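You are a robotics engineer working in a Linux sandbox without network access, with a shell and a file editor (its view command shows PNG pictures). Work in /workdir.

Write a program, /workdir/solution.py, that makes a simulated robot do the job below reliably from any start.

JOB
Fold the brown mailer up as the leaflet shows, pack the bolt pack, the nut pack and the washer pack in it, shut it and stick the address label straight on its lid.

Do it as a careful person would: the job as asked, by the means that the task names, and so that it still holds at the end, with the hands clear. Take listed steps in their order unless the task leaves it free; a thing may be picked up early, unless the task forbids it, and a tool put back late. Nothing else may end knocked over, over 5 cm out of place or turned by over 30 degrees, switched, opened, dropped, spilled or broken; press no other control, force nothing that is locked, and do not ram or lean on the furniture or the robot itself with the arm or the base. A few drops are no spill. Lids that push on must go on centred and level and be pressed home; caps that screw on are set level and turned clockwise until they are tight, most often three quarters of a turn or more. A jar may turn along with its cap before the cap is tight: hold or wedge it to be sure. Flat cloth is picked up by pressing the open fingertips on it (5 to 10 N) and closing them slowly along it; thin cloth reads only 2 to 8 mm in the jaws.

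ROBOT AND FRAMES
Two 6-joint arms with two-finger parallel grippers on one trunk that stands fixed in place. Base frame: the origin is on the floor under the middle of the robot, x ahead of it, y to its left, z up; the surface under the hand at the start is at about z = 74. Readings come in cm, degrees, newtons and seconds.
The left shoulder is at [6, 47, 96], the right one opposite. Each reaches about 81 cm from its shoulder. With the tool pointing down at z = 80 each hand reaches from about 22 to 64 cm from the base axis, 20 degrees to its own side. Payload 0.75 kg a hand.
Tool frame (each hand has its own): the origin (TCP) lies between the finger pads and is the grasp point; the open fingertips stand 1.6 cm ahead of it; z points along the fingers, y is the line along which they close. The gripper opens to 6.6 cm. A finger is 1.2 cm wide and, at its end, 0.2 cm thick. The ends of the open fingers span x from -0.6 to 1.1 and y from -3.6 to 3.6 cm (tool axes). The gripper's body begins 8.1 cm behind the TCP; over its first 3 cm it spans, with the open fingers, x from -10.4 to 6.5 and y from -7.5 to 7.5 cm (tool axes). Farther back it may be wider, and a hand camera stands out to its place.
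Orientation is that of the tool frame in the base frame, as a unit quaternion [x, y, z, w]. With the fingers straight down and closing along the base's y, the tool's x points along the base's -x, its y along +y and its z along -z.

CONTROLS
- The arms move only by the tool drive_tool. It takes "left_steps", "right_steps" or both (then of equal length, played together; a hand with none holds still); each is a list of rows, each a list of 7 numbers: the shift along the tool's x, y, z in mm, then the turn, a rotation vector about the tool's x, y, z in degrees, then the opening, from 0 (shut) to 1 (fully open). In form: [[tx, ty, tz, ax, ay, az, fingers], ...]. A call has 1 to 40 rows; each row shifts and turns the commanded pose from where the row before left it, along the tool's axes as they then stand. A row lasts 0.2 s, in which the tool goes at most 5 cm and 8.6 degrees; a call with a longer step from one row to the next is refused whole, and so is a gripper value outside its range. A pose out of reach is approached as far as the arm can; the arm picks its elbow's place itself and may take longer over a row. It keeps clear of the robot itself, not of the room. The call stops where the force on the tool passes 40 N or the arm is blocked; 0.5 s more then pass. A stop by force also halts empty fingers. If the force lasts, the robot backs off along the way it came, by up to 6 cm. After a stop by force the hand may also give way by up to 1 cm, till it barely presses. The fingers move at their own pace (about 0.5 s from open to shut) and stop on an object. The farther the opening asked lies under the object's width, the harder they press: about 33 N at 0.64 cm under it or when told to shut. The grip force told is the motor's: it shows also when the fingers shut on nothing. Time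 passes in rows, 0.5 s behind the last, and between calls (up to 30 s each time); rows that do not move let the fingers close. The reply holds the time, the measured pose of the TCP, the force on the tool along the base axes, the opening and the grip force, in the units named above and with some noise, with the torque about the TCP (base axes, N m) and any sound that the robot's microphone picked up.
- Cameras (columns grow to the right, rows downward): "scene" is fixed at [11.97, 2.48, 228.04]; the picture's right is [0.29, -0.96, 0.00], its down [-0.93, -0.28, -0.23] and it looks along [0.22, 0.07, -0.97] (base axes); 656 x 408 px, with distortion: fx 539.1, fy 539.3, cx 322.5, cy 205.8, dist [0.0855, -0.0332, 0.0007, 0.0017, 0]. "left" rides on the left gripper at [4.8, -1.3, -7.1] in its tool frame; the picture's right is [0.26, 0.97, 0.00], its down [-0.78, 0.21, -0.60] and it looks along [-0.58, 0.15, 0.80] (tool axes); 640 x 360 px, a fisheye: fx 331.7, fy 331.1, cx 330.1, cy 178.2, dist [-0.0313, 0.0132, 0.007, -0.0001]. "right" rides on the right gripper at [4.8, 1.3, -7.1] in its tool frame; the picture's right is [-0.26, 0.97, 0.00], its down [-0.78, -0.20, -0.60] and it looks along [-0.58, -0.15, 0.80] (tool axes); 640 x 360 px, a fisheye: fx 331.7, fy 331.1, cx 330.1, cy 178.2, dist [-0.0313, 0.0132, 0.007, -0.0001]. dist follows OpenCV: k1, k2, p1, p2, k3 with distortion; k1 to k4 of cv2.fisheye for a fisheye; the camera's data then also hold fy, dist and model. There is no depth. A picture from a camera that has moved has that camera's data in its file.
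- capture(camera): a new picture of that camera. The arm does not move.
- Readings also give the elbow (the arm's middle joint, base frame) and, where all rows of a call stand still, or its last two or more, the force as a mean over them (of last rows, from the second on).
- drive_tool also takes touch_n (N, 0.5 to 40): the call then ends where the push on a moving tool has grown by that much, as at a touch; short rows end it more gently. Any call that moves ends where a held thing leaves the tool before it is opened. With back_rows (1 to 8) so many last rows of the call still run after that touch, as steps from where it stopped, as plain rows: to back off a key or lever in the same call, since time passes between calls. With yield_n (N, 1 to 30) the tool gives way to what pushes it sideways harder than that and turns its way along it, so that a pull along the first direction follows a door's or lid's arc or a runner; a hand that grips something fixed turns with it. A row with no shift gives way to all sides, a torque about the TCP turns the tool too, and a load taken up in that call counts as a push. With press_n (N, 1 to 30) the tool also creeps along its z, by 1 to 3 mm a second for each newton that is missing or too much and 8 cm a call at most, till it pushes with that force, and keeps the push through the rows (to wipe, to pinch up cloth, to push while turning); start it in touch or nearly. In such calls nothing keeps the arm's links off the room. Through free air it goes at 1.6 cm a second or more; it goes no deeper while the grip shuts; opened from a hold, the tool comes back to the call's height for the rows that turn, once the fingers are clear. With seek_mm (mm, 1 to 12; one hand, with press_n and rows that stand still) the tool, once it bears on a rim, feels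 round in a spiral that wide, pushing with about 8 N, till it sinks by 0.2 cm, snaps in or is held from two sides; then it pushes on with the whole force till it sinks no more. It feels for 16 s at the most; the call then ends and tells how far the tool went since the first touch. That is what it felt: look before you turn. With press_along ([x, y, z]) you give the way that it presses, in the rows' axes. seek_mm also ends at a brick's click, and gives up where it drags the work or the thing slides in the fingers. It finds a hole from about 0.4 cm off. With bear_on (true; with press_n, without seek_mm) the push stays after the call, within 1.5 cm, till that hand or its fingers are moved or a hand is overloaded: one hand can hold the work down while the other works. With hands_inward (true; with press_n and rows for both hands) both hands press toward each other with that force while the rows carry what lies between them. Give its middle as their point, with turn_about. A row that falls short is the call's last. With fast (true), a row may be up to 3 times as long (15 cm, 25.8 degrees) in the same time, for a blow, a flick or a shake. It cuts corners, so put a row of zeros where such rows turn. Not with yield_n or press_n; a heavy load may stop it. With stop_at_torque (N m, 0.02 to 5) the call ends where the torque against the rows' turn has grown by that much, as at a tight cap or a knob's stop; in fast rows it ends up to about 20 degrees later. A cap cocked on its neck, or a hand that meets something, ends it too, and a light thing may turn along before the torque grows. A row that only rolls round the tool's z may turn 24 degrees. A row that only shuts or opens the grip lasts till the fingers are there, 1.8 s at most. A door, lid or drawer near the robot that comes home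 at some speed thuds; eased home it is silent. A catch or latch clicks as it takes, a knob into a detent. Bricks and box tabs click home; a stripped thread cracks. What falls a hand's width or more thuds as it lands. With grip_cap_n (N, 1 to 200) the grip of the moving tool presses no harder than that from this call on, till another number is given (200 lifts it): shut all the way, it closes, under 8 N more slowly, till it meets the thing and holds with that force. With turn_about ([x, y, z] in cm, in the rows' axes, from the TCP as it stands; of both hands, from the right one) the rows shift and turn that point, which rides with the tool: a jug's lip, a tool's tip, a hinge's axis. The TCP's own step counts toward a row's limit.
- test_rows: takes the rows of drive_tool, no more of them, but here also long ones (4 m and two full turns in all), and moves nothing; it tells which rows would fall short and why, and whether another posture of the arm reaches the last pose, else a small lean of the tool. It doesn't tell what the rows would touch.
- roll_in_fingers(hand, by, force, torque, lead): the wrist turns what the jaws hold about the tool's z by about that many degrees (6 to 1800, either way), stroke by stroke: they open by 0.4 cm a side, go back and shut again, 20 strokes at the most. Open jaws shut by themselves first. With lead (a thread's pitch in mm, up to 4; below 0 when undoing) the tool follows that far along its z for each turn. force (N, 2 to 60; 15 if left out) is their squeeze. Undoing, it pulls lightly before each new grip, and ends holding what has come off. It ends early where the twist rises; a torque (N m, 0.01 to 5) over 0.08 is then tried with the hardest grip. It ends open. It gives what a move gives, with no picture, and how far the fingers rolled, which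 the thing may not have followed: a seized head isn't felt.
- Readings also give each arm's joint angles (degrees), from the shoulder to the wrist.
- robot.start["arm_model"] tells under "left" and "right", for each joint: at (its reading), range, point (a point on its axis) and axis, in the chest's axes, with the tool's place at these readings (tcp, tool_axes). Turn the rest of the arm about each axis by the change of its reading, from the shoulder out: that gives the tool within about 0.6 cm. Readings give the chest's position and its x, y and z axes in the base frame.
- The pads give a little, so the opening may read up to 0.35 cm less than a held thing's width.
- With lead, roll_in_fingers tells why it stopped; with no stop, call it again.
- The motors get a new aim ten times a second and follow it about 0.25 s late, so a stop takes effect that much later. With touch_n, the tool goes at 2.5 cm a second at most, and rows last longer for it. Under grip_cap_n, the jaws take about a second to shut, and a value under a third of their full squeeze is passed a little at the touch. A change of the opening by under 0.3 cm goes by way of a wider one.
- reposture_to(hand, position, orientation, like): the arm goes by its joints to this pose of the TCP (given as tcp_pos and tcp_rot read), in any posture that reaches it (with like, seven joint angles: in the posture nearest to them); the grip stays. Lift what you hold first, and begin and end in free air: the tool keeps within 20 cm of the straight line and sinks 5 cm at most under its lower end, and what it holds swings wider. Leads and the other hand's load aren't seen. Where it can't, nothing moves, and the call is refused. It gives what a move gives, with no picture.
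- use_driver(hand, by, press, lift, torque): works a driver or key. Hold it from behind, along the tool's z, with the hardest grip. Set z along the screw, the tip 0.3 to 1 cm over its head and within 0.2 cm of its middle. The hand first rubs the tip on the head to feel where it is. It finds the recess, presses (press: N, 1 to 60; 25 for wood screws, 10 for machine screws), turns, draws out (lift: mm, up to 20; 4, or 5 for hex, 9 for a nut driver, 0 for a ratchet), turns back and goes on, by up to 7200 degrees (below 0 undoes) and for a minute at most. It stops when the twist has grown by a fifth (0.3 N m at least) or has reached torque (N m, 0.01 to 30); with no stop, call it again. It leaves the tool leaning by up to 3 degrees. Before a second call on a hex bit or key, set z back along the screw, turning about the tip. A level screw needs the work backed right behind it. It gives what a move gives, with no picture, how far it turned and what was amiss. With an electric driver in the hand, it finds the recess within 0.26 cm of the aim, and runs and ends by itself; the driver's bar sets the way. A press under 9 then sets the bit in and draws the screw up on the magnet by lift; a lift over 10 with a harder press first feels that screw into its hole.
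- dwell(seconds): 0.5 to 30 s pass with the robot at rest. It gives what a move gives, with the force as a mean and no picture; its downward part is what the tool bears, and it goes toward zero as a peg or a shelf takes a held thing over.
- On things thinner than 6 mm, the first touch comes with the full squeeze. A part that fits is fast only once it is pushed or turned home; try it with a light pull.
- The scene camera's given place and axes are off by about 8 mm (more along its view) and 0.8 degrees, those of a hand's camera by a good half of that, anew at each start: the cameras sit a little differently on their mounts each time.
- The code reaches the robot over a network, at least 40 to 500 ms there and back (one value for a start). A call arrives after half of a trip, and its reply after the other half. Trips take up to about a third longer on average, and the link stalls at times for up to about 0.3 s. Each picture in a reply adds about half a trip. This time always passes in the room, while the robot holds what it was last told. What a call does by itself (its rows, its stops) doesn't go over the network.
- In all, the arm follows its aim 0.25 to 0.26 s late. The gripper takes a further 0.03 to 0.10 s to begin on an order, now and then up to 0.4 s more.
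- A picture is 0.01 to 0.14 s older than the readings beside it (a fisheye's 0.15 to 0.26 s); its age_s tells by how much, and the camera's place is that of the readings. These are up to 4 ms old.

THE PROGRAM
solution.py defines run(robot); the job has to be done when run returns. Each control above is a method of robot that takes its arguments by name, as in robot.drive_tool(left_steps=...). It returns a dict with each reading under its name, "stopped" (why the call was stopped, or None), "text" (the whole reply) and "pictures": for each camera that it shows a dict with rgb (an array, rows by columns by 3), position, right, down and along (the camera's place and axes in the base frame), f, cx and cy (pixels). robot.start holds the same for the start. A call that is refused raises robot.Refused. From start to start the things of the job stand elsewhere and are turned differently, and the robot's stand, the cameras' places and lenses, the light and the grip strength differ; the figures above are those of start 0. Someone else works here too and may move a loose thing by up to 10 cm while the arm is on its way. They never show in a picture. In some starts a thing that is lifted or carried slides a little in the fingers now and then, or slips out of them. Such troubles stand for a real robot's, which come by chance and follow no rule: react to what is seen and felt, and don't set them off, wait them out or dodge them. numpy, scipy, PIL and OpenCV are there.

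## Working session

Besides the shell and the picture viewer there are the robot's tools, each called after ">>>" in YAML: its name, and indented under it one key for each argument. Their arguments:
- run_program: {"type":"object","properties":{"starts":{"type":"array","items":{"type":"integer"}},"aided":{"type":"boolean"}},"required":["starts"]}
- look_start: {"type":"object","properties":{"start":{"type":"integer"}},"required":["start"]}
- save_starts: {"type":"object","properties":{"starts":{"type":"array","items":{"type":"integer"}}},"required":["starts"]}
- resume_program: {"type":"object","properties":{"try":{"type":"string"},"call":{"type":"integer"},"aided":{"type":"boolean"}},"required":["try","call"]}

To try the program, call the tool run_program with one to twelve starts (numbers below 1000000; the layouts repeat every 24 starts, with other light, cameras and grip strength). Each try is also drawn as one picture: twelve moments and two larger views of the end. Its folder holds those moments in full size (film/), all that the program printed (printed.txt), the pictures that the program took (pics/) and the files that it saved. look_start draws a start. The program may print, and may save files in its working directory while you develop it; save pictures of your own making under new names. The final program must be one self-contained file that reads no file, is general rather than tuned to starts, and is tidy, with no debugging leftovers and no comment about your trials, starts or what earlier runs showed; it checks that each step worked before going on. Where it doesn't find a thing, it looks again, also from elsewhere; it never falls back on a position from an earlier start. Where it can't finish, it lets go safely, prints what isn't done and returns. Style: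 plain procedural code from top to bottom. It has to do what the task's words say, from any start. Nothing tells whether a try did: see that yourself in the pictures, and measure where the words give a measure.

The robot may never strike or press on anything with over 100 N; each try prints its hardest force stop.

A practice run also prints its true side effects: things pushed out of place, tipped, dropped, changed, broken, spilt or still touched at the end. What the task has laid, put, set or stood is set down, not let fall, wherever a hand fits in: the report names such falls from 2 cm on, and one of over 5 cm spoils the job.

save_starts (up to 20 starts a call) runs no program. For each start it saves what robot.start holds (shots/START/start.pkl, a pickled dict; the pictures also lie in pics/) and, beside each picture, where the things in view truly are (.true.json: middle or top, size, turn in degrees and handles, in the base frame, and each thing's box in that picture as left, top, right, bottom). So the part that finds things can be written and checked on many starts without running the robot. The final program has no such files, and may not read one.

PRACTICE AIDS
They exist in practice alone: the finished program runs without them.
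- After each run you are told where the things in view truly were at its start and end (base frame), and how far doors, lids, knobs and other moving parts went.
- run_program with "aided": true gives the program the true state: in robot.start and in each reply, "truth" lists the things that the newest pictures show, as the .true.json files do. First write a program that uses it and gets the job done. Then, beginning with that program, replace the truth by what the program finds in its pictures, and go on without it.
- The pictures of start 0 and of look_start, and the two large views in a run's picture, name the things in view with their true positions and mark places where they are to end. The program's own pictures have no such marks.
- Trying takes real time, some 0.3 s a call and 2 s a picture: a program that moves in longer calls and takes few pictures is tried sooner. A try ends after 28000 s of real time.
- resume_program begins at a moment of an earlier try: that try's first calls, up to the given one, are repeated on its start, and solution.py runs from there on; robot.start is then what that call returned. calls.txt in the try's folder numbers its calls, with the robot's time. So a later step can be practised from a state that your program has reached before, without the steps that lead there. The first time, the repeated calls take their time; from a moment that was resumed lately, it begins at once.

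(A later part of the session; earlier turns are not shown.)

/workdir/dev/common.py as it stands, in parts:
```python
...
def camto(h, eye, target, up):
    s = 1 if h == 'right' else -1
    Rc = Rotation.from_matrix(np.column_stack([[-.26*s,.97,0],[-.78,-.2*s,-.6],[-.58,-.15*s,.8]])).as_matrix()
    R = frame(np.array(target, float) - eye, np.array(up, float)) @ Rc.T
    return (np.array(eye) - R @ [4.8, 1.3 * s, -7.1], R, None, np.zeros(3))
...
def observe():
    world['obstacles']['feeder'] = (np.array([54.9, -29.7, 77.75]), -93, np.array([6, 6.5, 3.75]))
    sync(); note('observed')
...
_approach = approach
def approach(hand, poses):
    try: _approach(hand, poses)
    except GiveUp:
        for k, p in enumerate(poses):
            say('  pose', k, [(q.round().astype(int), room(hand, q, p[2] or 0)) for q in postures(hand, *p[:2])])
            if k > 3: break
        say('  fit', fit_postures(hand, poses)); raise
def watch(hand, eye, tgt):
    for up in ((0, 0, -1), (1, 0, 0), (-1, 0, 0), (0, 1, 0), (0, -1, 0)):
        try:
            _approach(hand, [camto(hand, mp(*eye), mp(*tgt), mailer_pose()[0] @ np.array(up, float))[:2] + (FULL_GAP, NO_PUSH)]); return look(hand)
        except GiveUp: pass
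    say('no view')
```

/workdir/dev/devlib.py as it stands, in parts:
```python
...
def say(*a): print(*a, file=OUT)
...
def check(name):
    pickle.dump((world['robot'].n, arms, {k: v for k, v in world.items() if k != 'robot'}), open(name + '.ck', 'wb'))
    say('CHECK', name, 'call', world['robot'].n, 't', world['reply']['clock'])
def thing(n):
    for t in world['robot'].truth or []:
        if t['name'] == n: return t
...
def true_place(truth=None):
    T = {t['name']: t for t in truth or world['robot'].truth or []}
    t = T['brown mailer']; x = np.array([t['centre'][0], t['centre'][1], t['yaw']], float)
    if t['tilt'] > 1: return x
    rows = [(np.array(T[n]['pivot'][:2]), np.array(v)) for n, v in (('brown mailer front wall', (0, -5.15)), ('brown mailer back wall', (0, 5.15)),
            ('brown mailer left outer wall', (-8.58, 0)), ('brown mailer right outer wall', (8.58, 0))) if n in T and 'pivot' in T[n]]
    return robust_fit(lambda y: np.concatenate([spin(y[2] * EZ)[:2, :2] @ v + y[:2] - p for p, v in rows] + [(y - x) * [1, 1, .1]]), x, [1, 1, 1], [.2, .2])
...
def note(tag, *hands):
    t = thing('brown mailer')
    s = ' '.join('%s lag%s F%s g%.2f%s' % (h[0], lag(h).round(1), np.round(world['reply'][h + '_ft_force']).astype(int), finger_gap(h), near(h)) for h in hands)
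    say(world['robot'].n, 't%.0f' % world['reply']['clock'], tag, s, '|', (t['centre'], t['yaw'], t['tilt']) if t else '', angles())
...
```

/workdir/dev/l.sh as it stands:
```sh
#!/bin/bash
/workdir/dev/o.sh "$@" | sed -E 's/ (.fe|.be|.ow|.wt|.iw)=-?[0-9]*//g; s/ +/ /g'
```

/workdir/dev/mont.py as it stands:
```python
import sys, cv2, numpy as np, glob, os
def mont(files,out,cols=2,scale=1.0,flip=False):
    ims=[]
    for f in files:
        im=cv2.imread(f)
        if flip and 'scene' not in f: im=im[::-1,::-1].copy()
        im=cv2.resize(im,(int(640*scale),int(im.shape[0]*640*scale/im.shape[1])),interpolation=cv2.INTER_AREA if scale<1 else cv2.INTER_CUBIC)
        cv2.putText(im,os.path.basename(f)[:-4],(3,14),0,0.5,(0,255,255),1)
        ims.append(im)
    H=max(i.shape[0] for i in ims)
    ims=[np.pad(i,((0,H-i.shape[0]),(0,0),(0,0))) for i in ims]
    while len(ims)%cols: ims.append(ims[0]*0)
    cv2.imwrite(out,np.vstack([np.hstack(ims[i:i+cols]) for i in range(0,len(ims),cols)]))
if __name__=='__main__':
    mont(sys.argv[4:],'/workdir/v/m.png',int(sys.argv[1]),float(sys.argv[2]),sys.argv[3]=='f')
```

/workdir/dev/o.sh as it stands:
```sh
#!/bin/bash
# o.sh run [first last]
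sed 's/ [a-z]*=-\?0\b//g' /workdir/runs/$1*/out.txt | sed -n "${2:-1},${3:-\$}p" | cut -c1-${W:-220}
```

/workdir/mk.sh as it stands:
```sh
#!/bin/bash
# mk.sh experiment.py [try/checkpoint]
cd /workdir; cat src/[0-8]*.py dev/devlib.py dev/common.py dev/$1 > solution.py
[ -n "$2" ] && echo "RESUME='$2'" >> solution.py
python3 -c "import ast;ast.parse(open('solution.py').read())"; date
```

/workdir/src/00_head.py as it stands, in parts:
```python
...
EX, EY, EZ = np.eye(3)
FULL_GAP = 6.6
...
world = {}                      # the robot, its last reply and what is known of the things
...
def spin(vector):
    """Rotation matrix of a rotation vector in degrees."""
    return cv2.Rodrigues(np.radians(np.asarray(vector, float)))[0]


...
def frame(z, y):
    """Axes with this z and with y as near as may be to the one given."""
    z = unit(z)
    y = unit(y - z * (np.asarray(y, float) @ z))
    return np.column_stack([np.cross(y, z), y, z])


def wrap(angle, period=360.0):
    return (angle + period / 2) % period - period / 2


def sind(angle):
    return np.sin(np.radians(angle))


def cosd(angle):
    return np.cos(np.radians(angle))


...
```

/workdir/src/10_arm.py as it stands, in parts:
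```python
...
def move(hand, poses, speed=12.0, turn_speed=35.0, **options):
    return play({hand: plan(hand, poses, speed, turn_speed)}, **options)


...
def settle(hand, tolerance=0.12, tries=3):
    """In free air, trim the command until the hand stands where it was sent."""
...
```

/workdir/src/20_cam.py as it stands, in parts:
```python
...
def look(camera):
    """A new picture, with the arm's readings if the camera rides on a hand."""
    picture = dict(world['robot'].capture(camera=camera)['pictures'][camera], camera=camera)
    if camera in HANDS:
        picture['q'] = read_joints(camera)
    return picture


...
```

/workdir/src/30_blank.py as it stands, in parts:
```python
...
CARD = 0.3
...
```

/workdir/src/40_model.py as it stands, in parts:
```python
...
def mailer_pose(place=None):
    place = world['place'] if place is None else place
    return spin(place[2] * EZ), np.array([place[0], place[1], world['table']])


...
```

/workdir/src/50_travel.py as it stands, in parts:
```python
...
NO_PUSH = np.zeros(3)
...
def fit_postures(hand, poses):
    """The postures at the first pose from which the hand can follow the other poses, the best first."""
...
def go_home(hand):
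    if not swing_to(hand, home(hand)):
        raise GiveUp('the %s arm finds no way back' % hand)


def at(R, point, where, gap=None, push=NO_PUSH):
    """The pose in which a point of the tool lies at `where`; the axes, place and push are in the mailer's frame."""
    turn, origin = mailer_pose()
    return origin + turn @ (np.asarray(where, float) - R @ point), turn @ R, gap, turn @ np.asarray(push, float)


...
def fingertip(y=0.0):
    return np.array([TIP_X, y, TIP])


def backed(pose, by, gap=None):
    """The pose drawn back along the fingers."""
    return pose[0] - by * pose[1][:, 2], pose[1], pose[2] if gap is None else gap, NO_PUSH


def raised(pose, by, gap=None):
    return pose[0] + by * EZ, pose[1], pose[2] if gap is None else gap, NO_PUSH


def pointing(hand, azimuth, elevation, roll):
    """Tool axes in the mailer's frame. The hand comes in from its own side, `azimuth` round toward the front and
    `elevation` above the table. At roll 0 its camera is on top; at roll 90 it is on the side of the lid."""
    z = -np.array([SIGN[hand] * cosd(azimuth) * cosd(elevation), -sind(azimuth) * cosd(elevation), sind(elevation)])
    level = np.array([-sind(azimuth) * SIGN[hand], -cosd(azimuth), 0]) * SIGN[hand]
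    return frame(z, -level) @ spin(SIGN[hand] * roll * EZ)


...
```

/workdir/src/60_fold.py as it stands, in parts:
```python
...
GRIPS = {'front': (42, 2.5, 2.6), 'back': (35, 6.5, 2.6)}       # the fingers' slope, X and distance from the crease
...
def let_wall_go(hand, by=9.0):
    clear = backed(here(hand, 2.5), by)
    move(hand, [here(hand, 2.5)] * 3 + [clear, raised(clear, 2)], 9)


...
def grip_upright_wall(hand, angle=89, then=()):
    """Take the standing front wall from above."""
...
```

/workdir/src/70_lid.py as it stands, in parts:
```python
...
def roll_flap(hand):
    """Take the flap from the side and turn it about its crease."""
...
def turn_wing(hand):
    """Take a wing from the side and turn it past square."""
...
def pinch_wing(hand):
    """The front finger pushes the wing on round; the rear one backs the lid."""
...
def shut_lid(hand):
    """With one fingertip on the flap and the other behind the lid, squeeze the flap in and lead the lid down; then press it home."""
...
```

```bash
cd /workdir; P=runs/059_start20; python3 dev/mont.py 2 1 a $P/pics/*.png $P/film/11*.png; python3 - <<'E'
import pickle
L=pickle.load(open('runs/059_start20/log.pkl','rb'))
for t in L[-1]['r']['truth']: print(t)
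print([e['r']['text'] for e in L[-10:] if 'heard' in e['r']['text']])
E
```

```text
{'name': 'brown mailer', 'centre': [42.6, 2.0, 74.1], 'size': [17.1, 10.3, 0.3], 'yaw': -88.0, 'tilt': 0, 'foot_top_z': [74.0, 74.3]}
{'name': 'bolt pack', 'centre': [57.7, 18.6, 75.0], 'size': [7.6, 3.8, 2.0], 'yaw': -1.0, 'tilt': 0, 'foot_top_z': [74.0, 76.0]}
{'name': 'brown mailer inside', 'top': [43.0, 2.0, 74.3], 'size': [12.7, 7.6], 'yaw': -88.0}
{'name': 'nut pack', 'centre': [49.1, 25.9, 74.9], 'size': [4.8, 4.4, 1.8], 'yaw': 66.0, 'tilt': 0, 'foot_top_z': [74.0, 75.8]}
{'name': 'washer pack', 'centre': [64.6, 41.4, 74.9], 'size': [5.8, 3.2, 1.8], 'yaw': 117.0, 'tilt': 0, 'foot_top_z': [74.0, 75.8]}
{'name': 'address label', 'centre': [50.4, -29.4, 81.5], 'size': [5.6, 7.6, 0.0], 'yaw': -93.0, 'tilt': 0, 'foot_top_z': [81.5, 81.6]}
{'name': 'brown mailer left wall top', 'centre': [42.3, 10.3, 79.2], 'moves': 'turns', 'axis': [1.0, 0.04, 0.0], 'pivot': [42.3, 10.6, 79.1], 'now': 83.6, 'shut_open': [90.0, 0.0]}
{'name': 'brown mailer right wall top', 'centre': [42.9, -6.3, 79.1], 'moves': 'turns', 'axis': [-1.0, -0.04, 0.0], 'pivot': [42.9, -6.6, 79.1], 'now': 93.9, 'shut_open': [90.0, 0.0]}
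{'name': 'brown mailer right front ear', 'centre': [39.7, -6.4, 76.7], 'handles': [[41.5, -6.3, 76.5]], 'moves': 'turns', 'axis': [-0.09, 0.0, 1.0], 'pivot': [37.5, -6.4, 76.7], 'now': 89.4, 'shut_open': [90.0, 0.0]}
{'name': 'brown mailer left front ear', 'centre': [39.2, 10.2, 76.7], 'handles': [[40.9, 10.2, 76.5]], 'moves': 'turns', 'axis': [0.09, 0.0, -1.0], 'pivot': [36.9, 10.1, 76.7], 'now': 89.4, 'shut_open': [90.0, 0.0]}
{'name': 'brown mailer right lid wing', 'centre': [42.9, -5.2, 77.1], 'handles': [[41.9, -5.0, 75.6]], 'moves': 'turns', 'axis': [1.0, 0.04, 0.05], 'pivot': [43.1, -5.4, 78.9], 'now': 97.5, 'shut_open': [90.0, 0.0]}
{'name': 'brown mailer right inner wall', 'centre': [42.9, -5.9, 76.7], 'handles': [[42.9, -5.8, 75.0]], 'moves': 'turns', 'axis': [-1.0, -0.04, 0.0], 'pivot': [42.9, -5.9, 79.1], 'now': 85.2, 'shut_open': [90.0, 0.0]}
{'name': 'brown mailer left lid wing', 'centre': [42.4, 9.2, 77.1], 'handles': [[41.4, 9.0, 75.6]], 'moves': 'turns', 'axis': [-1.0, -0.04, -0.05], 'pivot': [42.6, 9.5, 78.9], 'now': 97.4, 'shut_open': [90.0, 0.0]}
{'name': 'brown mailer right outer wall', 'centre': [42.9, -6.6, 76.7], 'moves': 'turns', 'axis': [-1.0, -0.04, 0.0], 'pivot': [42.9, -6.6, 74.1], 'now': 89.4, 'shut_open': [90.0, 0.0]}
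{'name': 'brown mailer left inner wall', 'centre': [42.3, 9.9, 76.8], 'handles': [[42.3, 9.9, 75.1]], 'moves': 'turns', 'axis': [1.0, 0.04, 0.0], 'pivot': [42.3, 10.0, 79.2], 'now': 95.6, 'shut_open': [90.0, 0.0]}
{'name': 'brown mailer front wall', 'centre': [37.2, 1.8, 76.6], 'moves': 'turns', 'axis': [-0.04, 1.0, 0.0], 'pivot': [37.5, 1.8, 74.1], 'now': 84.9, 'shut_open': [90.0, 0.0]}
[]
```

View /workdir/v/m.png

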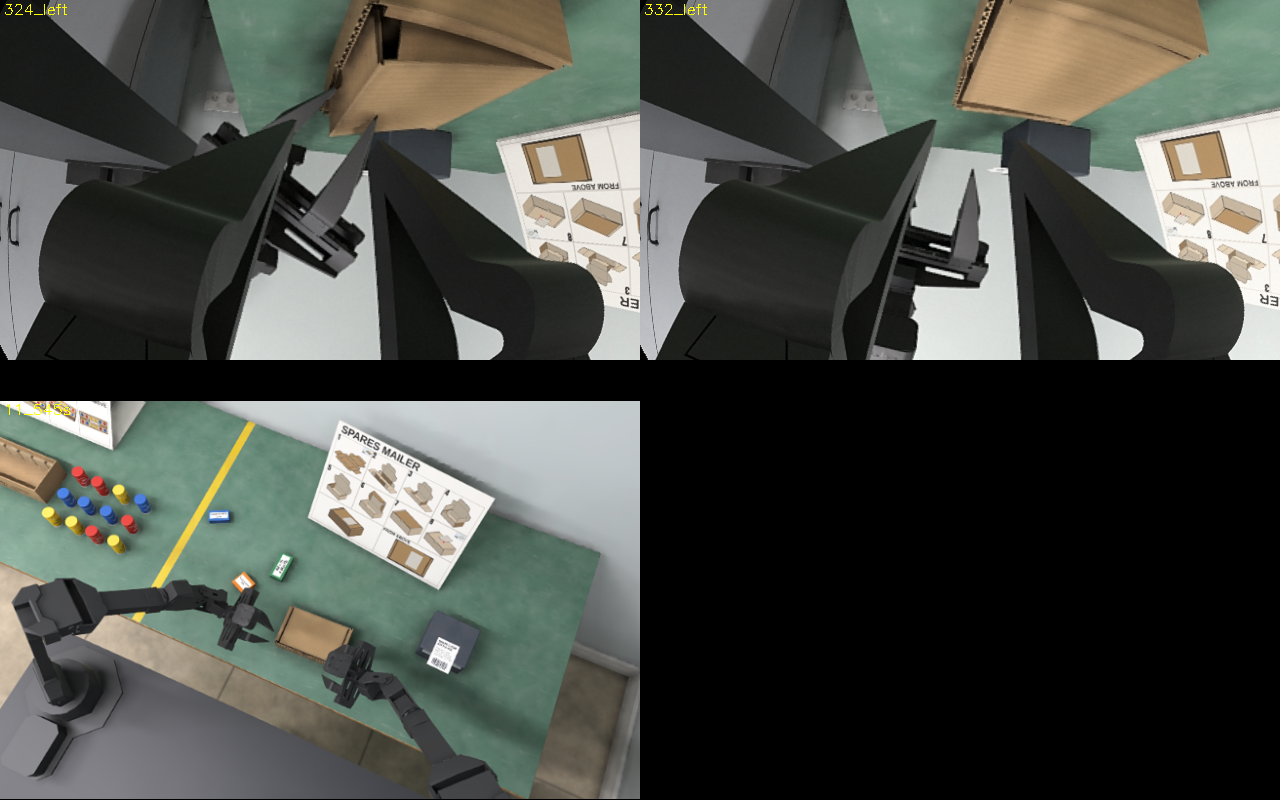

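```bash
cd /workdir; cat src/30_blank.py; python3 - <<'E'
import json,glob,numpy as np
for s in range(24):
    T={}
    for f in glob.glob(f'shots/{s}/pics/*.true.json'):
        d=json.load(open(f)); d=d if isinstance(d,list) else d.get('things',d)
        for t in d: T[t['name']]=t
    o='%2d'%s
    for n in ('brown mailer','bolt pack','nut pack','washer pack','address label','label feeder'):
        t=T.get(n)
        if t:
            c=t['centre']; o+=' | %3.0f %3.0f %4.0f'%(c[0],c[1],t['yaw'])
            if 'pack' in n: o+=' d%2.0f'%np.hypot(c[0]-6,c[1]-47)
            if n=='address label': o+=' d%2.0f'%np.hypot(c[0]-6,c[1]+47)
        else: o+=' | -'
    print(o)
E
```

```text
# ---------------------------------------------------------------- the flat blank

CARD = 0.3
HALF_OUTLINE = [
    (0, -9.13), (0.5, -9.26), (0.87, -9.63), (1.02, -10.15), (8.25, -10.15), (8.25, -9.97), (10.5, -9.8), (12.92, -8.4),
    (12.92, -5.9), (12.55, -5.45), (12.55, -5.32), (13.58, -5.32), (13.58, -4.92), (19.05, -4.62), (19.05, -1.0),
    (19.32, -0.85), (19.32, 0.85), (19.05, 1.0), (19.05, 4.62), (13.58, 4.92), (13.58, 5.32), (12.55, 5.32),
    (12.55, 5.45), (12.92, 5.9), (12.92, 8.4), (10.5, 9.8), (8.25, 9.97), (8.25, 10.15), (7.6, 10.25), (8.2, 10.45),
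    (8.9, 10.87), (9.7, 11.6), (10.6, 12.9), (11.25, 14.0), (11.6, 14.85), (11.6, 18.13), (7.5, 19.47), (7.5, 20.15),
    (7.07, 20.15), (7.07, 22.7), (6.85, 23.4), (6.4, 24.0), (5.8, 24.37), (5.1, 24.5), (0, 24.5)]
OUTLINE = np.array(HALF_OUTLINE + [(-x, y) for x, y in HALF_OUTLINE[-2:0:-1]])


def outline_distances():
    """Signed distance from the blank's outline and its two slots, on a grid of 20 cells a cm."""
    inside = np.zeros((1400, 1400), np.uint8)
    slot = np.array([(7.72, -1.05), (8.1, -1.05), (8.1, 1.05), (7.72, 1.05)])
    for shape, value in ((OUTLINE, 1), (slot, 0), (-slot, 0)):
        cv2.fillPoly(inside, [np.round((shape + [35, 28]) * 320).astype(np.int32)], value, cv2.LINE_8, 4)
    return np.where(inside > 0, 1.0 - distance_transform_edt(inside), distance_transform_edt(1 - inside)) / 20


OUTLINE_DISTANCES = outline_distances()
FINGER_OUTLINE = np.array([(-0.82, 3.43, 0.2), (-0.28, 3.3, 1.7), (0.72, 3.33, 1.7), (0.99, 4.0, 0.2)])


def card_and_mat(picture):
    """Masks of the brown card and of the green mat, and the picture smoothed."""
    smooth = cv2.GaussianBlur(picture['rgb'].astype(np.float32), (0, 0), 0.8)
    r, g, b = np.moveaxis(smooth, 2, 0)
    total = r + g + b + 1
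    card = ((r - g) / total > 0.035) & ((g - b) / total > 0.025) & (total > 150)
    mat = ((g - r) / total > 0.04) & (g > b) & (total > 100)
    return card, mat, smooth


def blank_only(picture, card, place):
    """Those patches of the card mask that lie mostly on a blank near this place."""
    count, patches = cv2.connectedComponents(cv2.erode(card.astype(np.uint8), np.ones((3, 3), np.uint8)))
    y, x = np.nonzero(patches[::4, ::4])
    if not len(x):
        return card
    misses = outline_misses(camera_pose(picture), to_rays(picture, 4 * np.c_[x, y]), place, world['table'])
    which = patches[4 * y, 4 * x]
    size = np.bincount(which, minlength=count)
    keep = (np.bincount(which, misses < 1.0, minlength=count) > 0.6 * size) & (size > 0.15 * size.max())
    return cv2.dilate(keep[patches].astype(np.uint8), np.ones((3, 3), np.uint8)) > 0


def card_edge_rays(picture, place, most=500):
    """Rays through the pixels where the blank borders on the mat."""
    card, mat, smooth = card_and_mat(picture)
    card = blank_only(picture, card, place)
    redness = smooth[..., 0] - smooth[..., 1]
    gx, gy = cv2.Sobel(redness, cv2.CV_32F, 1, 0) / 8, cv2.Sobel(redness, cv2.CV_32F, 0, 1) / 8
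    slope = np.hypot(gx, gy)
    y, x = np.nonzero(slope > 3)
    peak = slope[y, x]
    nx, ny = gx[y, x] / peak, gy[y, x] / peak
    before, after = (map_coordinates(slope, [y + s * ny, x + s * nx], order=1) for s in (-1, 1))
    good = (peak >= before) & (peak > after)
    for s, mask in ((3, card), (-3, mat)):
        good &= map_coordinates(mask.astype(np.uint8), [y + s * ny, x + s * nx], order=0) > 0
    shift = 0.5 * (before - after) / np.minimum(before - 2 * peak + after, -1e-6)
    pixels = np.c_[x + shift * nx, y + shift * ny][good]
    if not len(pixels):
        return np.zeros((0, 3))
    return to_rays(picture, pixels[::1 + len(pixels) // most])


def outline_misses(pose, rays, place, table):
    """How far from the outline of a blank at place (x, y, yaw) each ray passes."""
    turn = spin(place[2] * EZ)
    misses = []
    for height in (table, table + CARD):
        local = (on_plane(pose, rays, height) - [place[0], place[1], 0]) @ turn
        misses.append(map_coordinates(OUTLINE_DISTANCES, [(local[:, 1] + 28) * 20, (local[:, 0] + 35) * 20],
                                      order=1, mode='nearest'))
    return np.minimum(*misses)


def from_above(picture, image, corner, size, cell, height):
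    """An image of the picture's size as seen from above: rows run along the base's y, columns along its x."""
    x, y = np.meshgrid(corner[0] + cell * np.arange(size[0]), corner[1] + cell * np.arange(size[1]))
    pixels = project(picture, np.stack([x, y, np.full(x.shape, height)], axis=-1)).astype(np.float32)
    return cv2.remap(image, pixels[..., 0], pixels[..., 1], cv2.INTER_LINEAR)


def search_blank(picture, yaws, near=None):
    """The place (x, y, yaw) at which the blank's shape best covers the card in the picture, and the area that fits."""
    card, mat, _ = card_and_mat(picture)
    corner, size, cell, half = np.array([-12.0, -62.0]), (210, 240), 0.5, 58
    if near is not None:
        card, corner, size = blank_only(picture, card, near), near[:2] - cell * (half + 14), (2 * half + 29, 2 * half + 29)
    votes = from_above(picture, card.astype(np.float32) - 1.5 * mat, corner, size, cell, world['table'] + CARD)
    best = (0.0, None)
    for yaw in yaws:
        shape = np.zeros((2 * half + 1, 2 * half + 1), np.uint8)
        cv2.fillPoly(shape, [np.round((OUTLINE @ spin(yaw * EZ)[:2, :2].T / cell + half) * 16).astype(np.int32)], 1, cv2.LINE_8, 4)
        rim = cv2.dilate(shape, np.ones((7, 7), np.uint8)) - shape
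        score = cv2.matchTemplate(votes.astype(np.float32), shape.astype(np.float32) - 0.6 * rim.astype(np.float32), cv2.TM_CCORR)
        _, top, _, where = cv2.minMaxLoc(score)
        if top * cell ** 2 > best[0]:
            best = (top * cell ** 2, np.r_[corner + cell * (np.array(where) + half), yaw])
    return best[1], best[0]


def camera_over_blank(picture, rays, near):
    """The camera's pose in the mailer's frame that explains the edges, and the share of them that fit."""
    place = search_blank(picture, near[2] + np.arange(-12, 13, 4), near)[0] if len(rays) > 60 else None
    if place is None:
        return None, 0.0
    p, R = camera_pose(picture)
    target = on_plane((p, R), rays, world['table']).mean(axis=0)

    def pose(x):
        return target + spin(x[3:]) @ (p - target) + x[:3], spin(x[3:]) @ R

    def misses(x):
        return outline_misses(pose(x), rays, place, world['table'])

    x = robust_fit(misses, np.zeros(6), [1, 1, 1, 4, 4, 4], [1, 1, 0.6, 0.6, 0.4, 0.3, 0.2, 0.1, 0.1, 0.07], weight=0.1)
    back = spin(-place[2] * EZ)
    return (back @ (pose(x)[0] - [place[0], place[1], 0]), back @ pose(x)[1]), np.mean(np.abs(misses(x)) < 0.15)


def finger_pixels(picture, points, mount):
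    """Pixels of points, given in the tool's frame, in a picture of that hand's camera."""
    p, R = chain(picture['camera'], picture['q'])[2:]
    eye, axes = camera_pose(picture, np.zeros(6), mount)
    return to_pixels(picture, (np.asarray(points) @ R.T + p - eye) @ axes)


def find_fingertips(pictures):
    """The middles of one hand's open fingertips in the tool's frame, and the pixels at which its camera shows them."""
    light = np.mean([cv2.GaussianBlur(np.minimum(picture['rgb'].mean(axis=2), 150).astype(np.float32), (0, 0), 1.0)
                     for picture in pictures], axis=0)
    slopes = cv2.Sobel(light, cv2.CV_32F, 1, 0), cv2.Sobel(light, cv2.CV_32F, 0, 1)
    tips, pixels = [], []
    for side in (-1, 1):
        corners = finger_pixels(pictures[0], FINGER_OUTLINE * [1, side, 1], np.zeros(6))
        line = np.concatenate([np.linspace(a, b, 14)[2:-2] for a, b in zip(corners, corners[1:])])
        along = np.repeat(np.diff(corners, axis=0), 10, axis=0)
        out = np.c_[along[:, 1], -along[:, 0]] / np.linalg.norm(along, axis=1, keepdims=True)
        out *= np.sign(out[15] @ (line[15] - corners.mean(axis=0)))
        best = np.zeros(2)
        for reach, step in ((45, 1.0), (1.5, 0.2)):
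            grid = np.arange(-reach, reach + 0.01, step)
            shifts = best + np.stack(np.meshgrid(grid, grid), axis=-1).reshape(-1, 2)
            spots = line + shifts[:, None]
            score = sum(map_coordinates(slopes[k], [spots[..., 1], spots[..., 0]], order=1) * out[:, k] for k in (0, 1))
            best = shifts[np.argmax(score.sum(axis=1))]
        tips.append([TIP_X, side * FULL_GAP / 2, TIP])
        pixels.append(finger_pixels(pictures[0], tips[-1], np.zeros(6)) + best)
    return np.array(tips), np.array(pixels)


def calibrate(pictures, place):
    """Fit the joints' offsets, the hand cameras' mounts and the blank's place to pictures of the flat blank.

    Returns the place and, for each picture, the share of its edges that fit."""
    rays = [card_edge_rays(picture, place, 300) for picture in pictures]
    seen = [camera_over_blank(picture, r, place) for picture, r in zip(pictures, rays)]
    used = [k for k, (_, share) in enumerate(seen) if share > 0.7]
    if not used:
        return place, np.zeros(len(pictures))
    spread = np.r_[np.tile([2, 0.8, 0.8, 4, 2, 4, 0.4, 0.4, 0.4, 0.4, 0.4, 0.4], 2), 50, 50, 50, 0.03]

    def pose(x, k):
        first = 12 * HANDS.index(pictures[k]['camera'])
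        return camera_pose(pictures[k], x[first:first + 6], x[first + 6:first + 12])

    def pose_misses(x, k):
        (p, R), (seen_p, seen_R), turn = pose(x, k), seen[k][0], spin((place[2] + x[26]) * EZ)
        return np.r_[p - turn @ seen_p - [place[0] + x[24], place[1] + x[25], x[27]], 0.3 * spin_of(R @ (turn @ seen_R).T)]

    def edge_misses(x, k):
        return outline_misses(pose(x, k), rays[k], place + x[24:27], world['table'] + x[27])

    def tip_misses(x):
        return np.concatenate([(finger_pixels(first, tips, x[12 * k + 6:12 * k + 12]) - pixels).ravel() / 30
                               for k, (first, tips, pixels) in enumerate(fingertips)])

    own = [[picture for picture in pictures if picture['camera'] == hand] for hand in HANDS]
    fingertips = [(some[0], *find_fingertips(some)) for some in own]
    x = robust_fit(lambda x: np.concatenate([pose_misses(x, k) for k in used] + [tip_misses(x)] * 2), np.zeros(28), spread,
                   [2, 0.6, 0.3, 0.15])
    x = robust_fit(lambda x: np.concatenate([edge_misses(x, k) for k in used] + [tip_misses(x)] * 100), x, spread,
                   [0.15, 0.1, 0.07], centre=np.zeros(28), weight=0.03)
    shares = np.array([np.mean(np.abs(edge_misses(x, k)) < 0.15) if k in used else 0.0 for k in range(len(pictures))])
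    for k, hand in enumerate(HANDS):
        arm = arms[hand]
        arm['aim'] = arm['aim'] + x[12 * k:12 * k + 6] - arm['offsets']
        arm.update(offsets=x[12 * k:12 * k + 6], mount=x[12 * k + 6:12 * k + 12])
    world['table'] += x[27]
    return place + x[24:27], shares


 0 |  46 -16  -14 |  60  15   42 d62 |  60  28  -42 d57 |  44  25  103 d44 |  52 -41  -59 d47 | -
 1 |  28  -7  -96 |  50   8   24 d59 |  53  31  124 d50 |  31  16   30 d40 |  48 -36  -59 d44 | -
 2 |  33 -14  -73 |  40   4   68 d55 |  31  13 -127 d42 |  56  21  157 d57 |  47 -46  -60 d41 |  51 -44  -60
 3 |  29   0  -87 |  53  32   34 d49 |  49  17 -153 d53 |  39  14  138 d46 |  30 -35 -116 d27 | -
 4 |  43  -6 -162 |  51  37 -168 d46 |  37  14  -34 d45 |  54  29  157 d51 |  53 -38  -75 d48 | -
 5 |  44  -6   84 |  34  15  -94 d43 |  54  22  -57 d53 |  42  34  128 d38 |  41 -33 -109 d37 | -
 6 |  40  -1  156 |  45  18 -157 d49 |  48  33   88 d44 |  24  19  -90 d34 |  38 -34 -122 d34 | -
 7 |  35 -10  -71 |  34  17   96 d42 |  65  20  132 d65 |  35  34  135 d32 |  52 -42  -63 d46 | -
 8 |  43 -12   65 |  68  18   44 d68 |  56  14  -89 d60 |  34  15  121 d43 |  58 -39  -90 d53 | -
 9 |  35  -9  -79 |  50  15   52 d54 |  40  17 -108 d45 |  53  26   -7 d51 |  45 -28 -118 d43 | -
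10 |  39  -7   52 |  42  20 -114 d45 |  59  39   -1 d54 |  65  22  -46 d64 |  43 -38  -59 d38 | -
11 |  30   2  -82 |  46  26   56 d45 |  61  34   49 d56 |  50  17  -40 d53 |  44 -36  -99 d39 | -
12 |  38  -6   61 |  40  31  110 d37 |  29  27  -56 d30 |  52  30  -64 d49 |  42 -32 -124 d38 | -
13 |  38  -4  -65 |  47  18  123 d50 |  34  33 -129 d31 |  43  36  -35 d39 |  45 -34 -123 d41 | -
14 |  35   1 -169 |  42  40  -98 d37 |  32  36   61 d28 |  50  29  108 d47 |  50 -31 -129 d46 | -
15 |  33  -3  -84 |  45  25  165 d45 |  56  28 -153 d53 |  44  38  -85 d39 |  48 -42  -90 d42 | -
16 |  38  -6 -114 |  33  39  -14 d28 |  25   9  101 d43 |  56  19 -156 d57 |  35 -39  -69 d30 | -
17 |  29  -4  -71 |  38  22 -145 d40 |  56  10   99 d63 |  37  34 -177 d34 |  30 -32 -107 d28 |  34 -33 -107
18 |  33 -14 -122 |  24  10   71 d41 |  53  30 -137 d50 |  40  19  -30 d44 |  44 -39  -95 d39 | -
19 |  47  -8   54 |  54  23 -123 d54 |  44  16  -23 d49 |  40  25   87 d40 |  38 -40  -98 d33 | -
20 |  41  -1  -88 |  58  15   19 d61 |  45  23   88 d46 |  65  41  117 d59 |  50 -29  -93 d48 | -
21 |  33  -9   13 |  32  24  -44 d35 |  54  14   13 d58 |  51  32   41 d48 |  36 -29 -115 d35 | -
22 |  35  -6   75 |  47  21   76 d48 |  44  31   47 d41 |  32  15   75 d41 |  47 -30 -119 d45 | -
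23 |  52  -4   98 |  57  24    5 d56 |  52  32 -124 d49 |  62  16  -20 d64 |  51 -34 -124 d47 | -
```

```bash
cd /workdir; python3 - <<'E'
import cv2,numpy as np,glob
ims=[cv2.imread(sorted(glob.glob(f'shots/{s}/pics/*scene.png'))[0]) for s in range(24)]
print(ims[0].shape,{i.shape for i in ims})
ims=[cv2.resize(i,(480,300),interpolation=cv2.INTER_AREA) for i in ims]
for k,i in enumerate(ims): cv2.putText(i,str(k),(3,20),0,.7,(0,255,255),2)
cv2.imwrite('v/m.png',np.vstack([np.hstack(ims[i:i+4]) for i in range(0,16,4)]))
E
```

```text
(408, 656, 3) {(408, 656, 3)}
```

View /workdir/v/m.png

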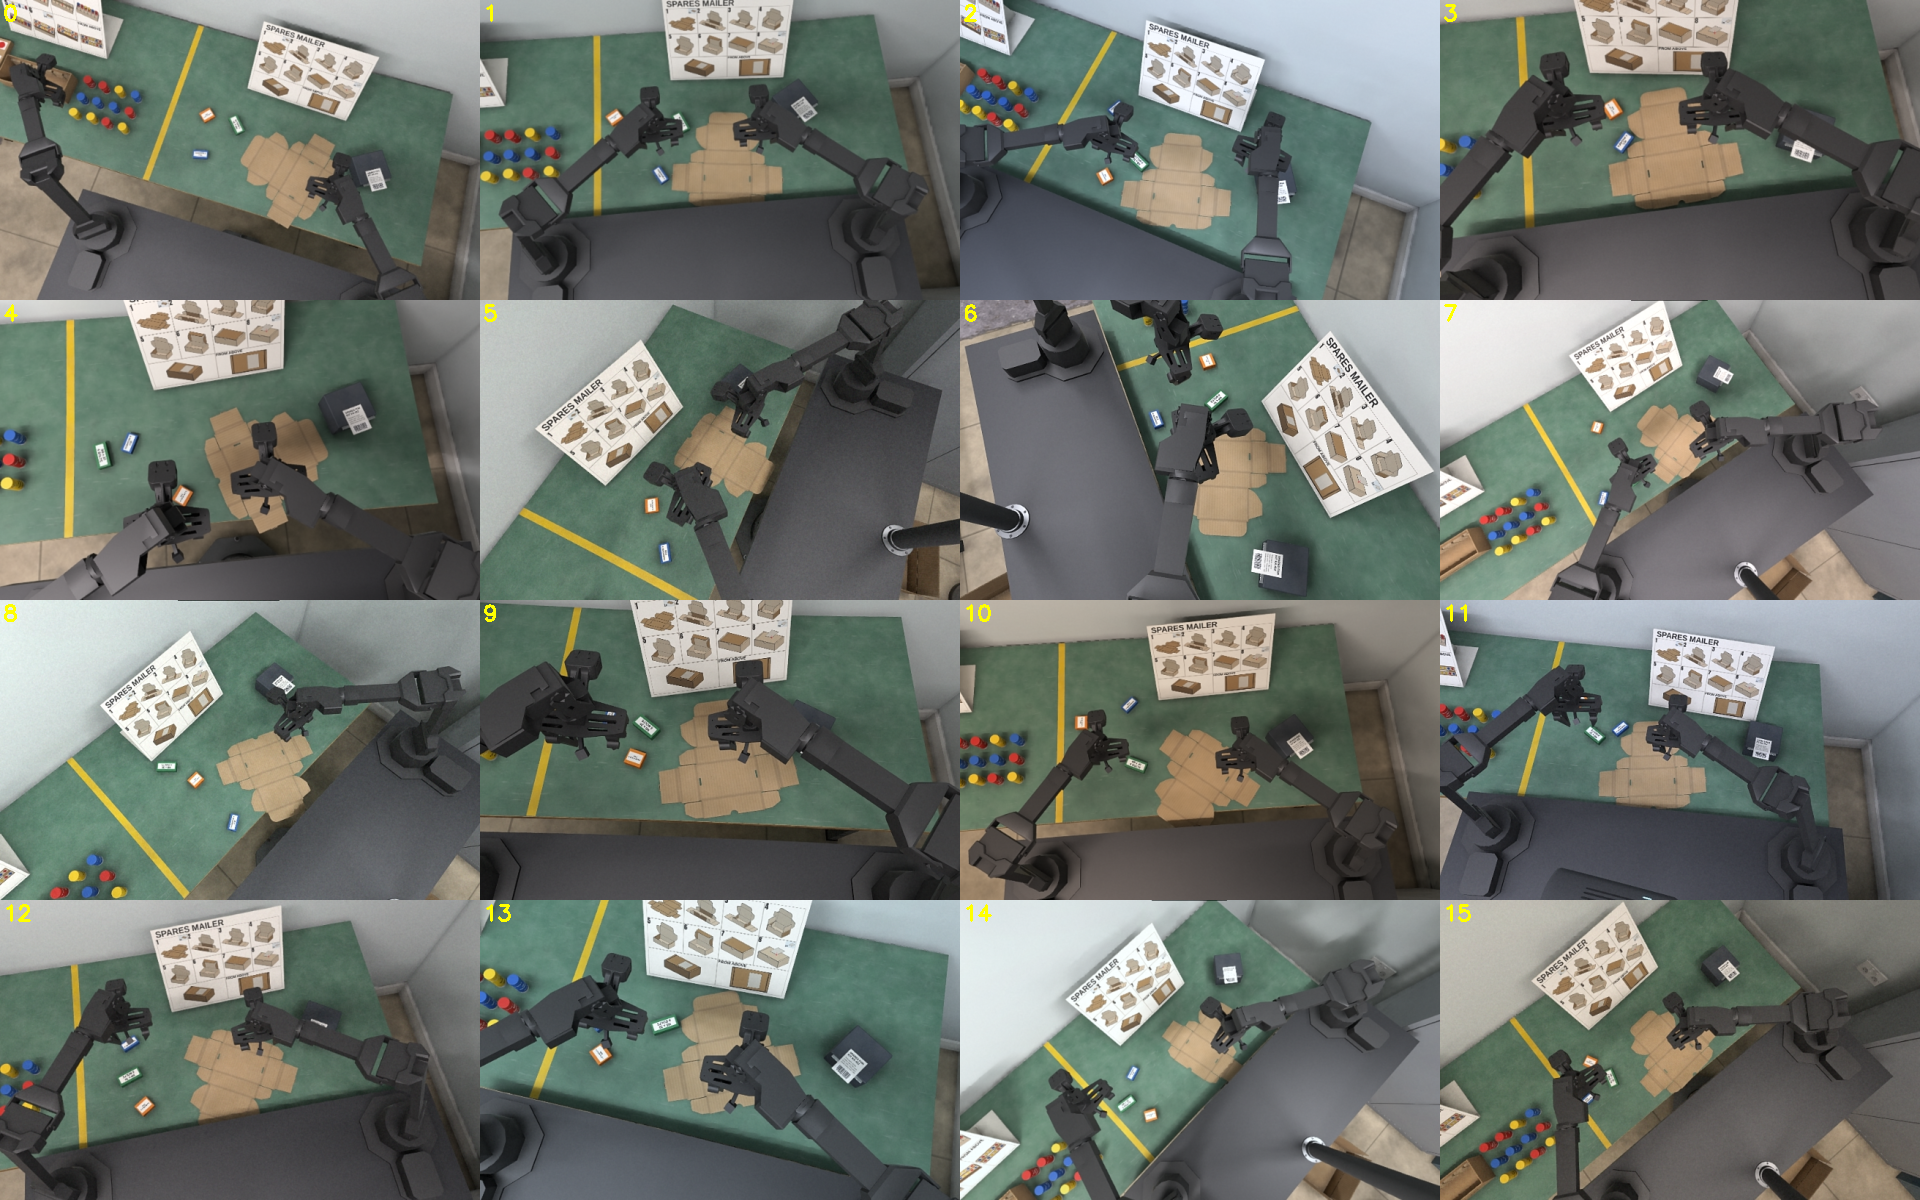

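```bash
cd /workdir; cat > src/65_packs.py <<'E'


# ---------------------------------------------------------------- the packs

PACKS = {'washer pack': (5.8, 3.2, 1.8), 'nut pack': (4.8, 4.4, 1.8), 'bolt pack': (7.6, 3.8, 2.0)}
BERTHS = {'washer pack': -3.9, 'nut pack': 3.3, 'bolt pack': -0.6}          # X at which each is set down in the mailer
PACK_LEAN = 22


def pack_grip(name, place, lean, lift=0.0, gap=0.0):
    """The pose in which the jaws hold a pack across its width, leaning back from the way (x, y, yaw) that it points."""
    along = np.array([cosd(place[2]), sind(place[2]), 0])
    R = frame(sind(lean) * along - cosd(lean) * EZ, np.cross(along, EZ))
    return np.r_[place[:2], world['table'] + PACKS[name][2] - 1.05 + lift] - R @ fingertip(), R, gap, NO_PUSH


def put_in_mailer(name):
    """Carry a pack over the wall and set it down on the mailer's floor."""
    hand, width = 'left', PACKS[name][1]
    axes, origin = mailer_pose()
    berth = np.r_[(origin + axes @ [BERTHS[name], 0.5, 0])[:2], world['place'][2] + 90]
    beside = np.r_[(origin + axes @ [-17, -0.5, 0])[:2], berth[2]]
    for turn in sorted((0, 180), key=lambda turn: abs(wrap(world['packs'][name][2] + turn - berth[2] + 20))):
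        place = world['packs'][name] + [0, 0, turn]
        poses = [backed(pack_grip(name, place, PACK_LEAN, 0, FULL_GAP), 5), pack_grip(name, place, PACK_LEAN, 0, FULL_GAP)]
        carried = [pack_grip(name, place, PACK_LEAN, 3), pack_grip(name, beside, PACK_LEAN, 3), pack_grip(name, beside, PACK_LEAN, 6.8),
                   pack_grip(name, berth, PACK_LEAN, 6.8), pack_grip(name, berth, PACK_LEAN, 2.8)]
        if fit_postures(hand, poses + carried):
            break
    approach(hand, poses + carried)
    look(hand)
    move(hand, [raised(poses[1], 1.8)], 6)
    settle(hand, 0.2)
    move(hand, [poses[1]] + [pack_grip(name, place, PACK_LEAN)] * 4, 4)
    note('gripped', hand)
    move(hand, carried, 9)
    settle(hand, 0.12)
    note('over', hand)
    look(hand); look('right')
    move(hand, [pack_grip(name, berth, PACK_LEAN, CARD)], 3)
    note('down', hand)
    free = pack_grip(name, berth, PACK_LEAN, CARD, width + 0.35)
    move(hand, [free] * 4 + [raised(free, 2.0), backed(raised(free, 3), 7)], 5)
    look('right')


def spread_packs():
    """Open the jaws between the first two packs, to make room for the third."""
    hand, R = 'left', pointing('left', 90, 90 - PACK_LEAN, 0)

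    def pose(z, gap):
        return at(R, fingertip(), (BERTHS['bolt pack'], 0.5, z), gap)

    approach(hand, [backed(pose(3, 1.2), 6), pose(1.2, 1.2)])
    move(hand, [pose(2.8, 1.2)], 8)
    settle(hand)
    move(hand, [pose(1.2, gap) for gap in (1.2, 2, 2.6, 3.0, 3.4, 3.8, 4.15, 4.15, 4.15)] + [pose(1.2, 3)] * 2 + [backed(pose(3, 3), 7)], 5)
    look('right')
E
cat >> dev/common.py <<'E'
def seen_place(t):
    """a true place in the calibrated frame"""
    c = t.get('centre'); return np.array([c[0], c[1], t['yaw']]) + world['frame']
def true_packs():
    world['packs'] = {n: seen_place(thing(n)) for n in PACKS}
def packs_in_box():
    t = true_place()
    say('   packs', [(n[0], (spin(-t[2] * EZ) @ (np.array(thing(n)['centre']) - [t[0], t[1], 74])).round(1), wrap(thing(n)['yaw'] - t[2] - 90, 180), thing(n)['tilt']) for n in PACKS if thing(n)])
def watch_base(hand, eye, tgt):
    for up in ((0, 0, -1), (1, 0, 0), (-1, 0, 0), (0, 1, 0), (0, -1, 0), (0, 0, 1)):
        try:
            _approach(hand, [camto(hand, np.array(eye, float), np.array(tgt, float), np.array(up, float))[:2] + (FULL_GAP, NO_PUSH)]); return look(hand)
        except (GiveUp, FloatingPointError): pass
    say('no view')
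E
cat > dev/e26.py <<'E'
def main(robot):
    observe(); let_wall_go('right'); observe()
    L = np.array([50.4, -29.4, 81.5])
    for eye in ((-12, -3, 14), (-4, -15, 5), (-14, -6, 3)): watch_base('right', L + eye, L - [2, 0, 3])
    watch('right', (14, -2, 24), (0, 0, -3)); observe(); true_packs()
    for name in PACKS:
        if name == 'bolt pack': spread_packs(); observe(); packs_in_box()
        put_in_mailer(name); observe(); packs_in_box()
    check('packed')
    go_home('left'); GRIPS['front'] = (42, 4.4, 2.8); grip_upright_wall('right'); observe()
    roll_flap('left'); observe(); check('flap')
    turn_wing('left'); observe(); pinch_wing('left'); observe(); check('wing1')
    let_wall_go('right'); grip_upright_wall('left', 88); observe(); check('swap')
    turn_wing('right'); observe(); pinch_wing('right'); observe(); check('wing2')
    shut_lid('right'); observe(); packs_in_box(); check('shut')
E
./mk.sh e26.py 045_start20/moved
```

```text
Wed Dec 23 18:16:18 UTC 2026
```

>>> resume_program:
  try: "045_start20"
  call: 187
  aided: true

```text
start 20: the program ran to its end; ended at 415 s after 16 calls; force stops 0; side effects: none; picture: runs/060_start20/film.png
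truly, at the start (base frame, cm): brown mailer middle [40.9, -0.7, 74.1], turned -88.0 degrees; bolt pack middle [57.6, 14.9, 75.0], turned 19.0 degrees; brown mailer inside top [41.3, -0.7, 74.3], turned -88.0 degrees; nut pack middle [45.2, 23.0, 74.9], turned 88.0 degrees; washer pack middle [64.6, 41.4, 74.9], turned 117.0 degrees; address label middle [50.4, -29.4, 81.5], turned -93.0 degrees; brown mailer right front ear middle [33.7, -11.4, 74.1], turned to -0.0 degrees (shut 90.0, open 0.0); brown mailer front wall middle [33.3, -0.9, 74.1], turned to 0.0 degrees (shut 90.0, open 0.0); brown mailer left front ear middle [33.1, 9.5, 74.1], turned to -0.0 degrees (shut 90.0, open 0.0); brown mailer right outer wall middle [41.2, -11.8, 74.1], turned to -0.0 degrees (shut 90.0, open 0.0); brown mailer left inner wall middle [40.4, 16.0, 74.1], turned to 0.0 degrees (shut 90.0, open 0.0); brown mailer left wall top middle [40.5, 13.2, 74.1], turned to -0.0 degrees (shut 90.0, open 0.0); brown mailer right wall top middle [41.3, -14.6, 74.1], turned to -0.0 degrees (shut 90.0, open 0.0); brown mailer left outer wall middle [40.6, 10.4, 74.1], turned to -0.0 degrees (shut 90.0, open 0.0); brown mailer right inner wall middle [41.3, -17.4, 74.1], turned to 0.0 degrees (shut 90.0, open 0.0); brown mailer right back ear middle [48.7, -11.0, 74.1], turned to 0.0 degrees (shut 90.0, open 0.0)
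truly, at the end (base frame, cm): brown mailer middle [42.1, 2.1, 74.1], turned -89.0 degrees; bolt pack middle [57.7, 18.6, 75.0], turned -1.0 degrees; brown mailer inside top [42.5, 2.1, 74.3], turned -89.0 degrees; nut pack middle [49.1, 25.9, 74.9], turned 66.0 degrees; washer pack middle [64.6, 41.4, 74.9], turned 117.0 degrees; address label middle [50.4, -29.4, 81.5], turned -93.0 degrees; brown mailer right lid wing middle [47.5, -7.0, 84.2], turned to -1.1 degrees (shut 90.0, open 0.0); brown mailer right wall top middle [42.2, -6.1, 79.1], turned to 94.1 degrees (shut 90.0, open 0.0); brown mailer tuck flap middle [47.3, 2.2, 91.3], turned to -0.0 degrees (shut 90.0, open 0.0); brown mailer lid middle [47.3, 2.2, 84.1], turned to 0.3 degrees (shut 90.0, open 0.0); brown mailer right outer wall middle [42.2, -6.5, 76.7], turned to 89.4 degrees (shut 90.0, open 0.0); brown mailer right inner wall middle [42.2, -5.8, 76.7], turned to 85.0 degrees (shut 90.0, open 0.0); brown mailer front wall middle [36.9, 2.0, 76.6], turned to 89.5 degrees (shut 90.0, open 0.0); brown mailer back wall middle [47.3, 2.2, 76.7], turned to 89.6 degrees (shut 90.0, open 0.0); brown mailer left lid wing middle [47.1, 11.5, 84.2], turned to -0.5 degrees (shut 90.0, open 0.0); brown mailer left wall top middle [41.9, 10.4, 79.2], turned to 81.1 degrees (shut 90.0, open 0.0)
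truly, parts that move: brown mailer right front ear turns from 90 (shut) to 0 (open) degrees: -0 at the start, -0 to 89.4 on the way, 89.4 at the end; brown mailer front wall turns from 90 (shut) to 0 (open) degrees: 0 at the start, 0 to 89.5 on the way, 89.5 at the end; brown mailer left front ear turns from 90 (shut) to 0 (open) degrees: -0 at the start, -0 to 89.4 on the way, 89.4 at the end; brown mailer right outer wall turns from 90 (shut) to 0 (open) degrees: -0 at the start, -0 to 89.4 on the way, 89.4 at the end; brown mailer left inner wall turns from 90 (shut) to 0 (open) degrees: 0 at the start, 0 to 98 on the way, 98 at the end; brown mailer left wall top turns from 90 (shut) to 0 (open) degrees: -0 at the start, -0 to 81.1 on the way, 81.1 at the end; brown mailer right wall top turns from 90 (shut) to 0 (open) degrees: -0 at the start, -0 to 94.1 on the way, 94.1 at the end; brown mailer left outer wall turns from 90 (shut) to 0 (open) degrees: -0 at the start, -0 to 89.5 on the way, 89.5 at the end
e "solution.py", line 1371, in approach
    try: _approach(hand, poses)
         ~~~~~~~~~^^^^^^^^^^^^^
  File "solution.py", line 754, in approach
    raise GiveUp('the %s hand finds no way to %s' % (hand, np.round(poses[0][0], 1)))
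<run_path>.GiveUp: the left hand finds no way to [66.5 39.1 80.9]
```

```bash
cd /workdir; dev/l.sh 060 | grep -v ' wing [lr]' | cut -c1-220; ls runs/060_start20/pics/*.png
```

```text
187 t374 observed | ([41.7, 2.2, 74.2], -90.0, 1) fw=90 bw=90
188 t377 observed | ([42.1, 2.1, 74.1], -89.0, 0) fw=90 bw=90 rlw=-1
203 t414 observed | ([42.1, 2.1, 74.1], -89.0, 0) fw=90 bw=90 rlw=-1
 pose 0 []
 pose 1 []
 pose 2 []
 pose 3 [(array([ 45, 27, 110, -32, 31, -108]), (np.float64(3.6468300719779934), 'table')), (array([ 45, 27, 110, 148, -31, 73]), (np.float64(3.6468342570280528), 'table'))]
 pose 4 [(array([ 45, 22, 109, -28, 36, -113]), (np.float64(6.4015418717139525), 'front')), (array([ 45, 22, 109, 152, -36, 67]), (np.float64(6.401543210191813), 'front'))]
 fit []
Traceback (most recent call last):
 File "solution.py", line 1306, in run
 try: main(px)
 ~~~~^^^^
 File "solution.py", line 1404, in main
 put_in_mailer(name); observe(); packs_in_box()
 ~~~~~~~~~~~~~^^^^^^
 File "solution.py", line 1101, in put_in_mailer
 approach(hand, poses + carried)
 ~~~~~~~~^^^^^^^^^^^^^^^^^^^^^^^
 File "solution.py", line 1371, in approach
 try: _approach(hand, poses)
 ~~~~~~~~~^^^^^^^^^^^^^
 File "solution.py", line 754, in approach
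 raise GiveUp('the %s hand finds no way to %s' % (hand, np.round(poses[0][0], 1)))
<run_path>.GiveUp: the left hand finds no way to [66.5 39.1 80.9]

runs/060_start20/pics/243_right.png
runs/060_start20/pics/248_right.png
runs/060_start20/pics/252_right.png
runs/060_start20/pics/256_right.png
```

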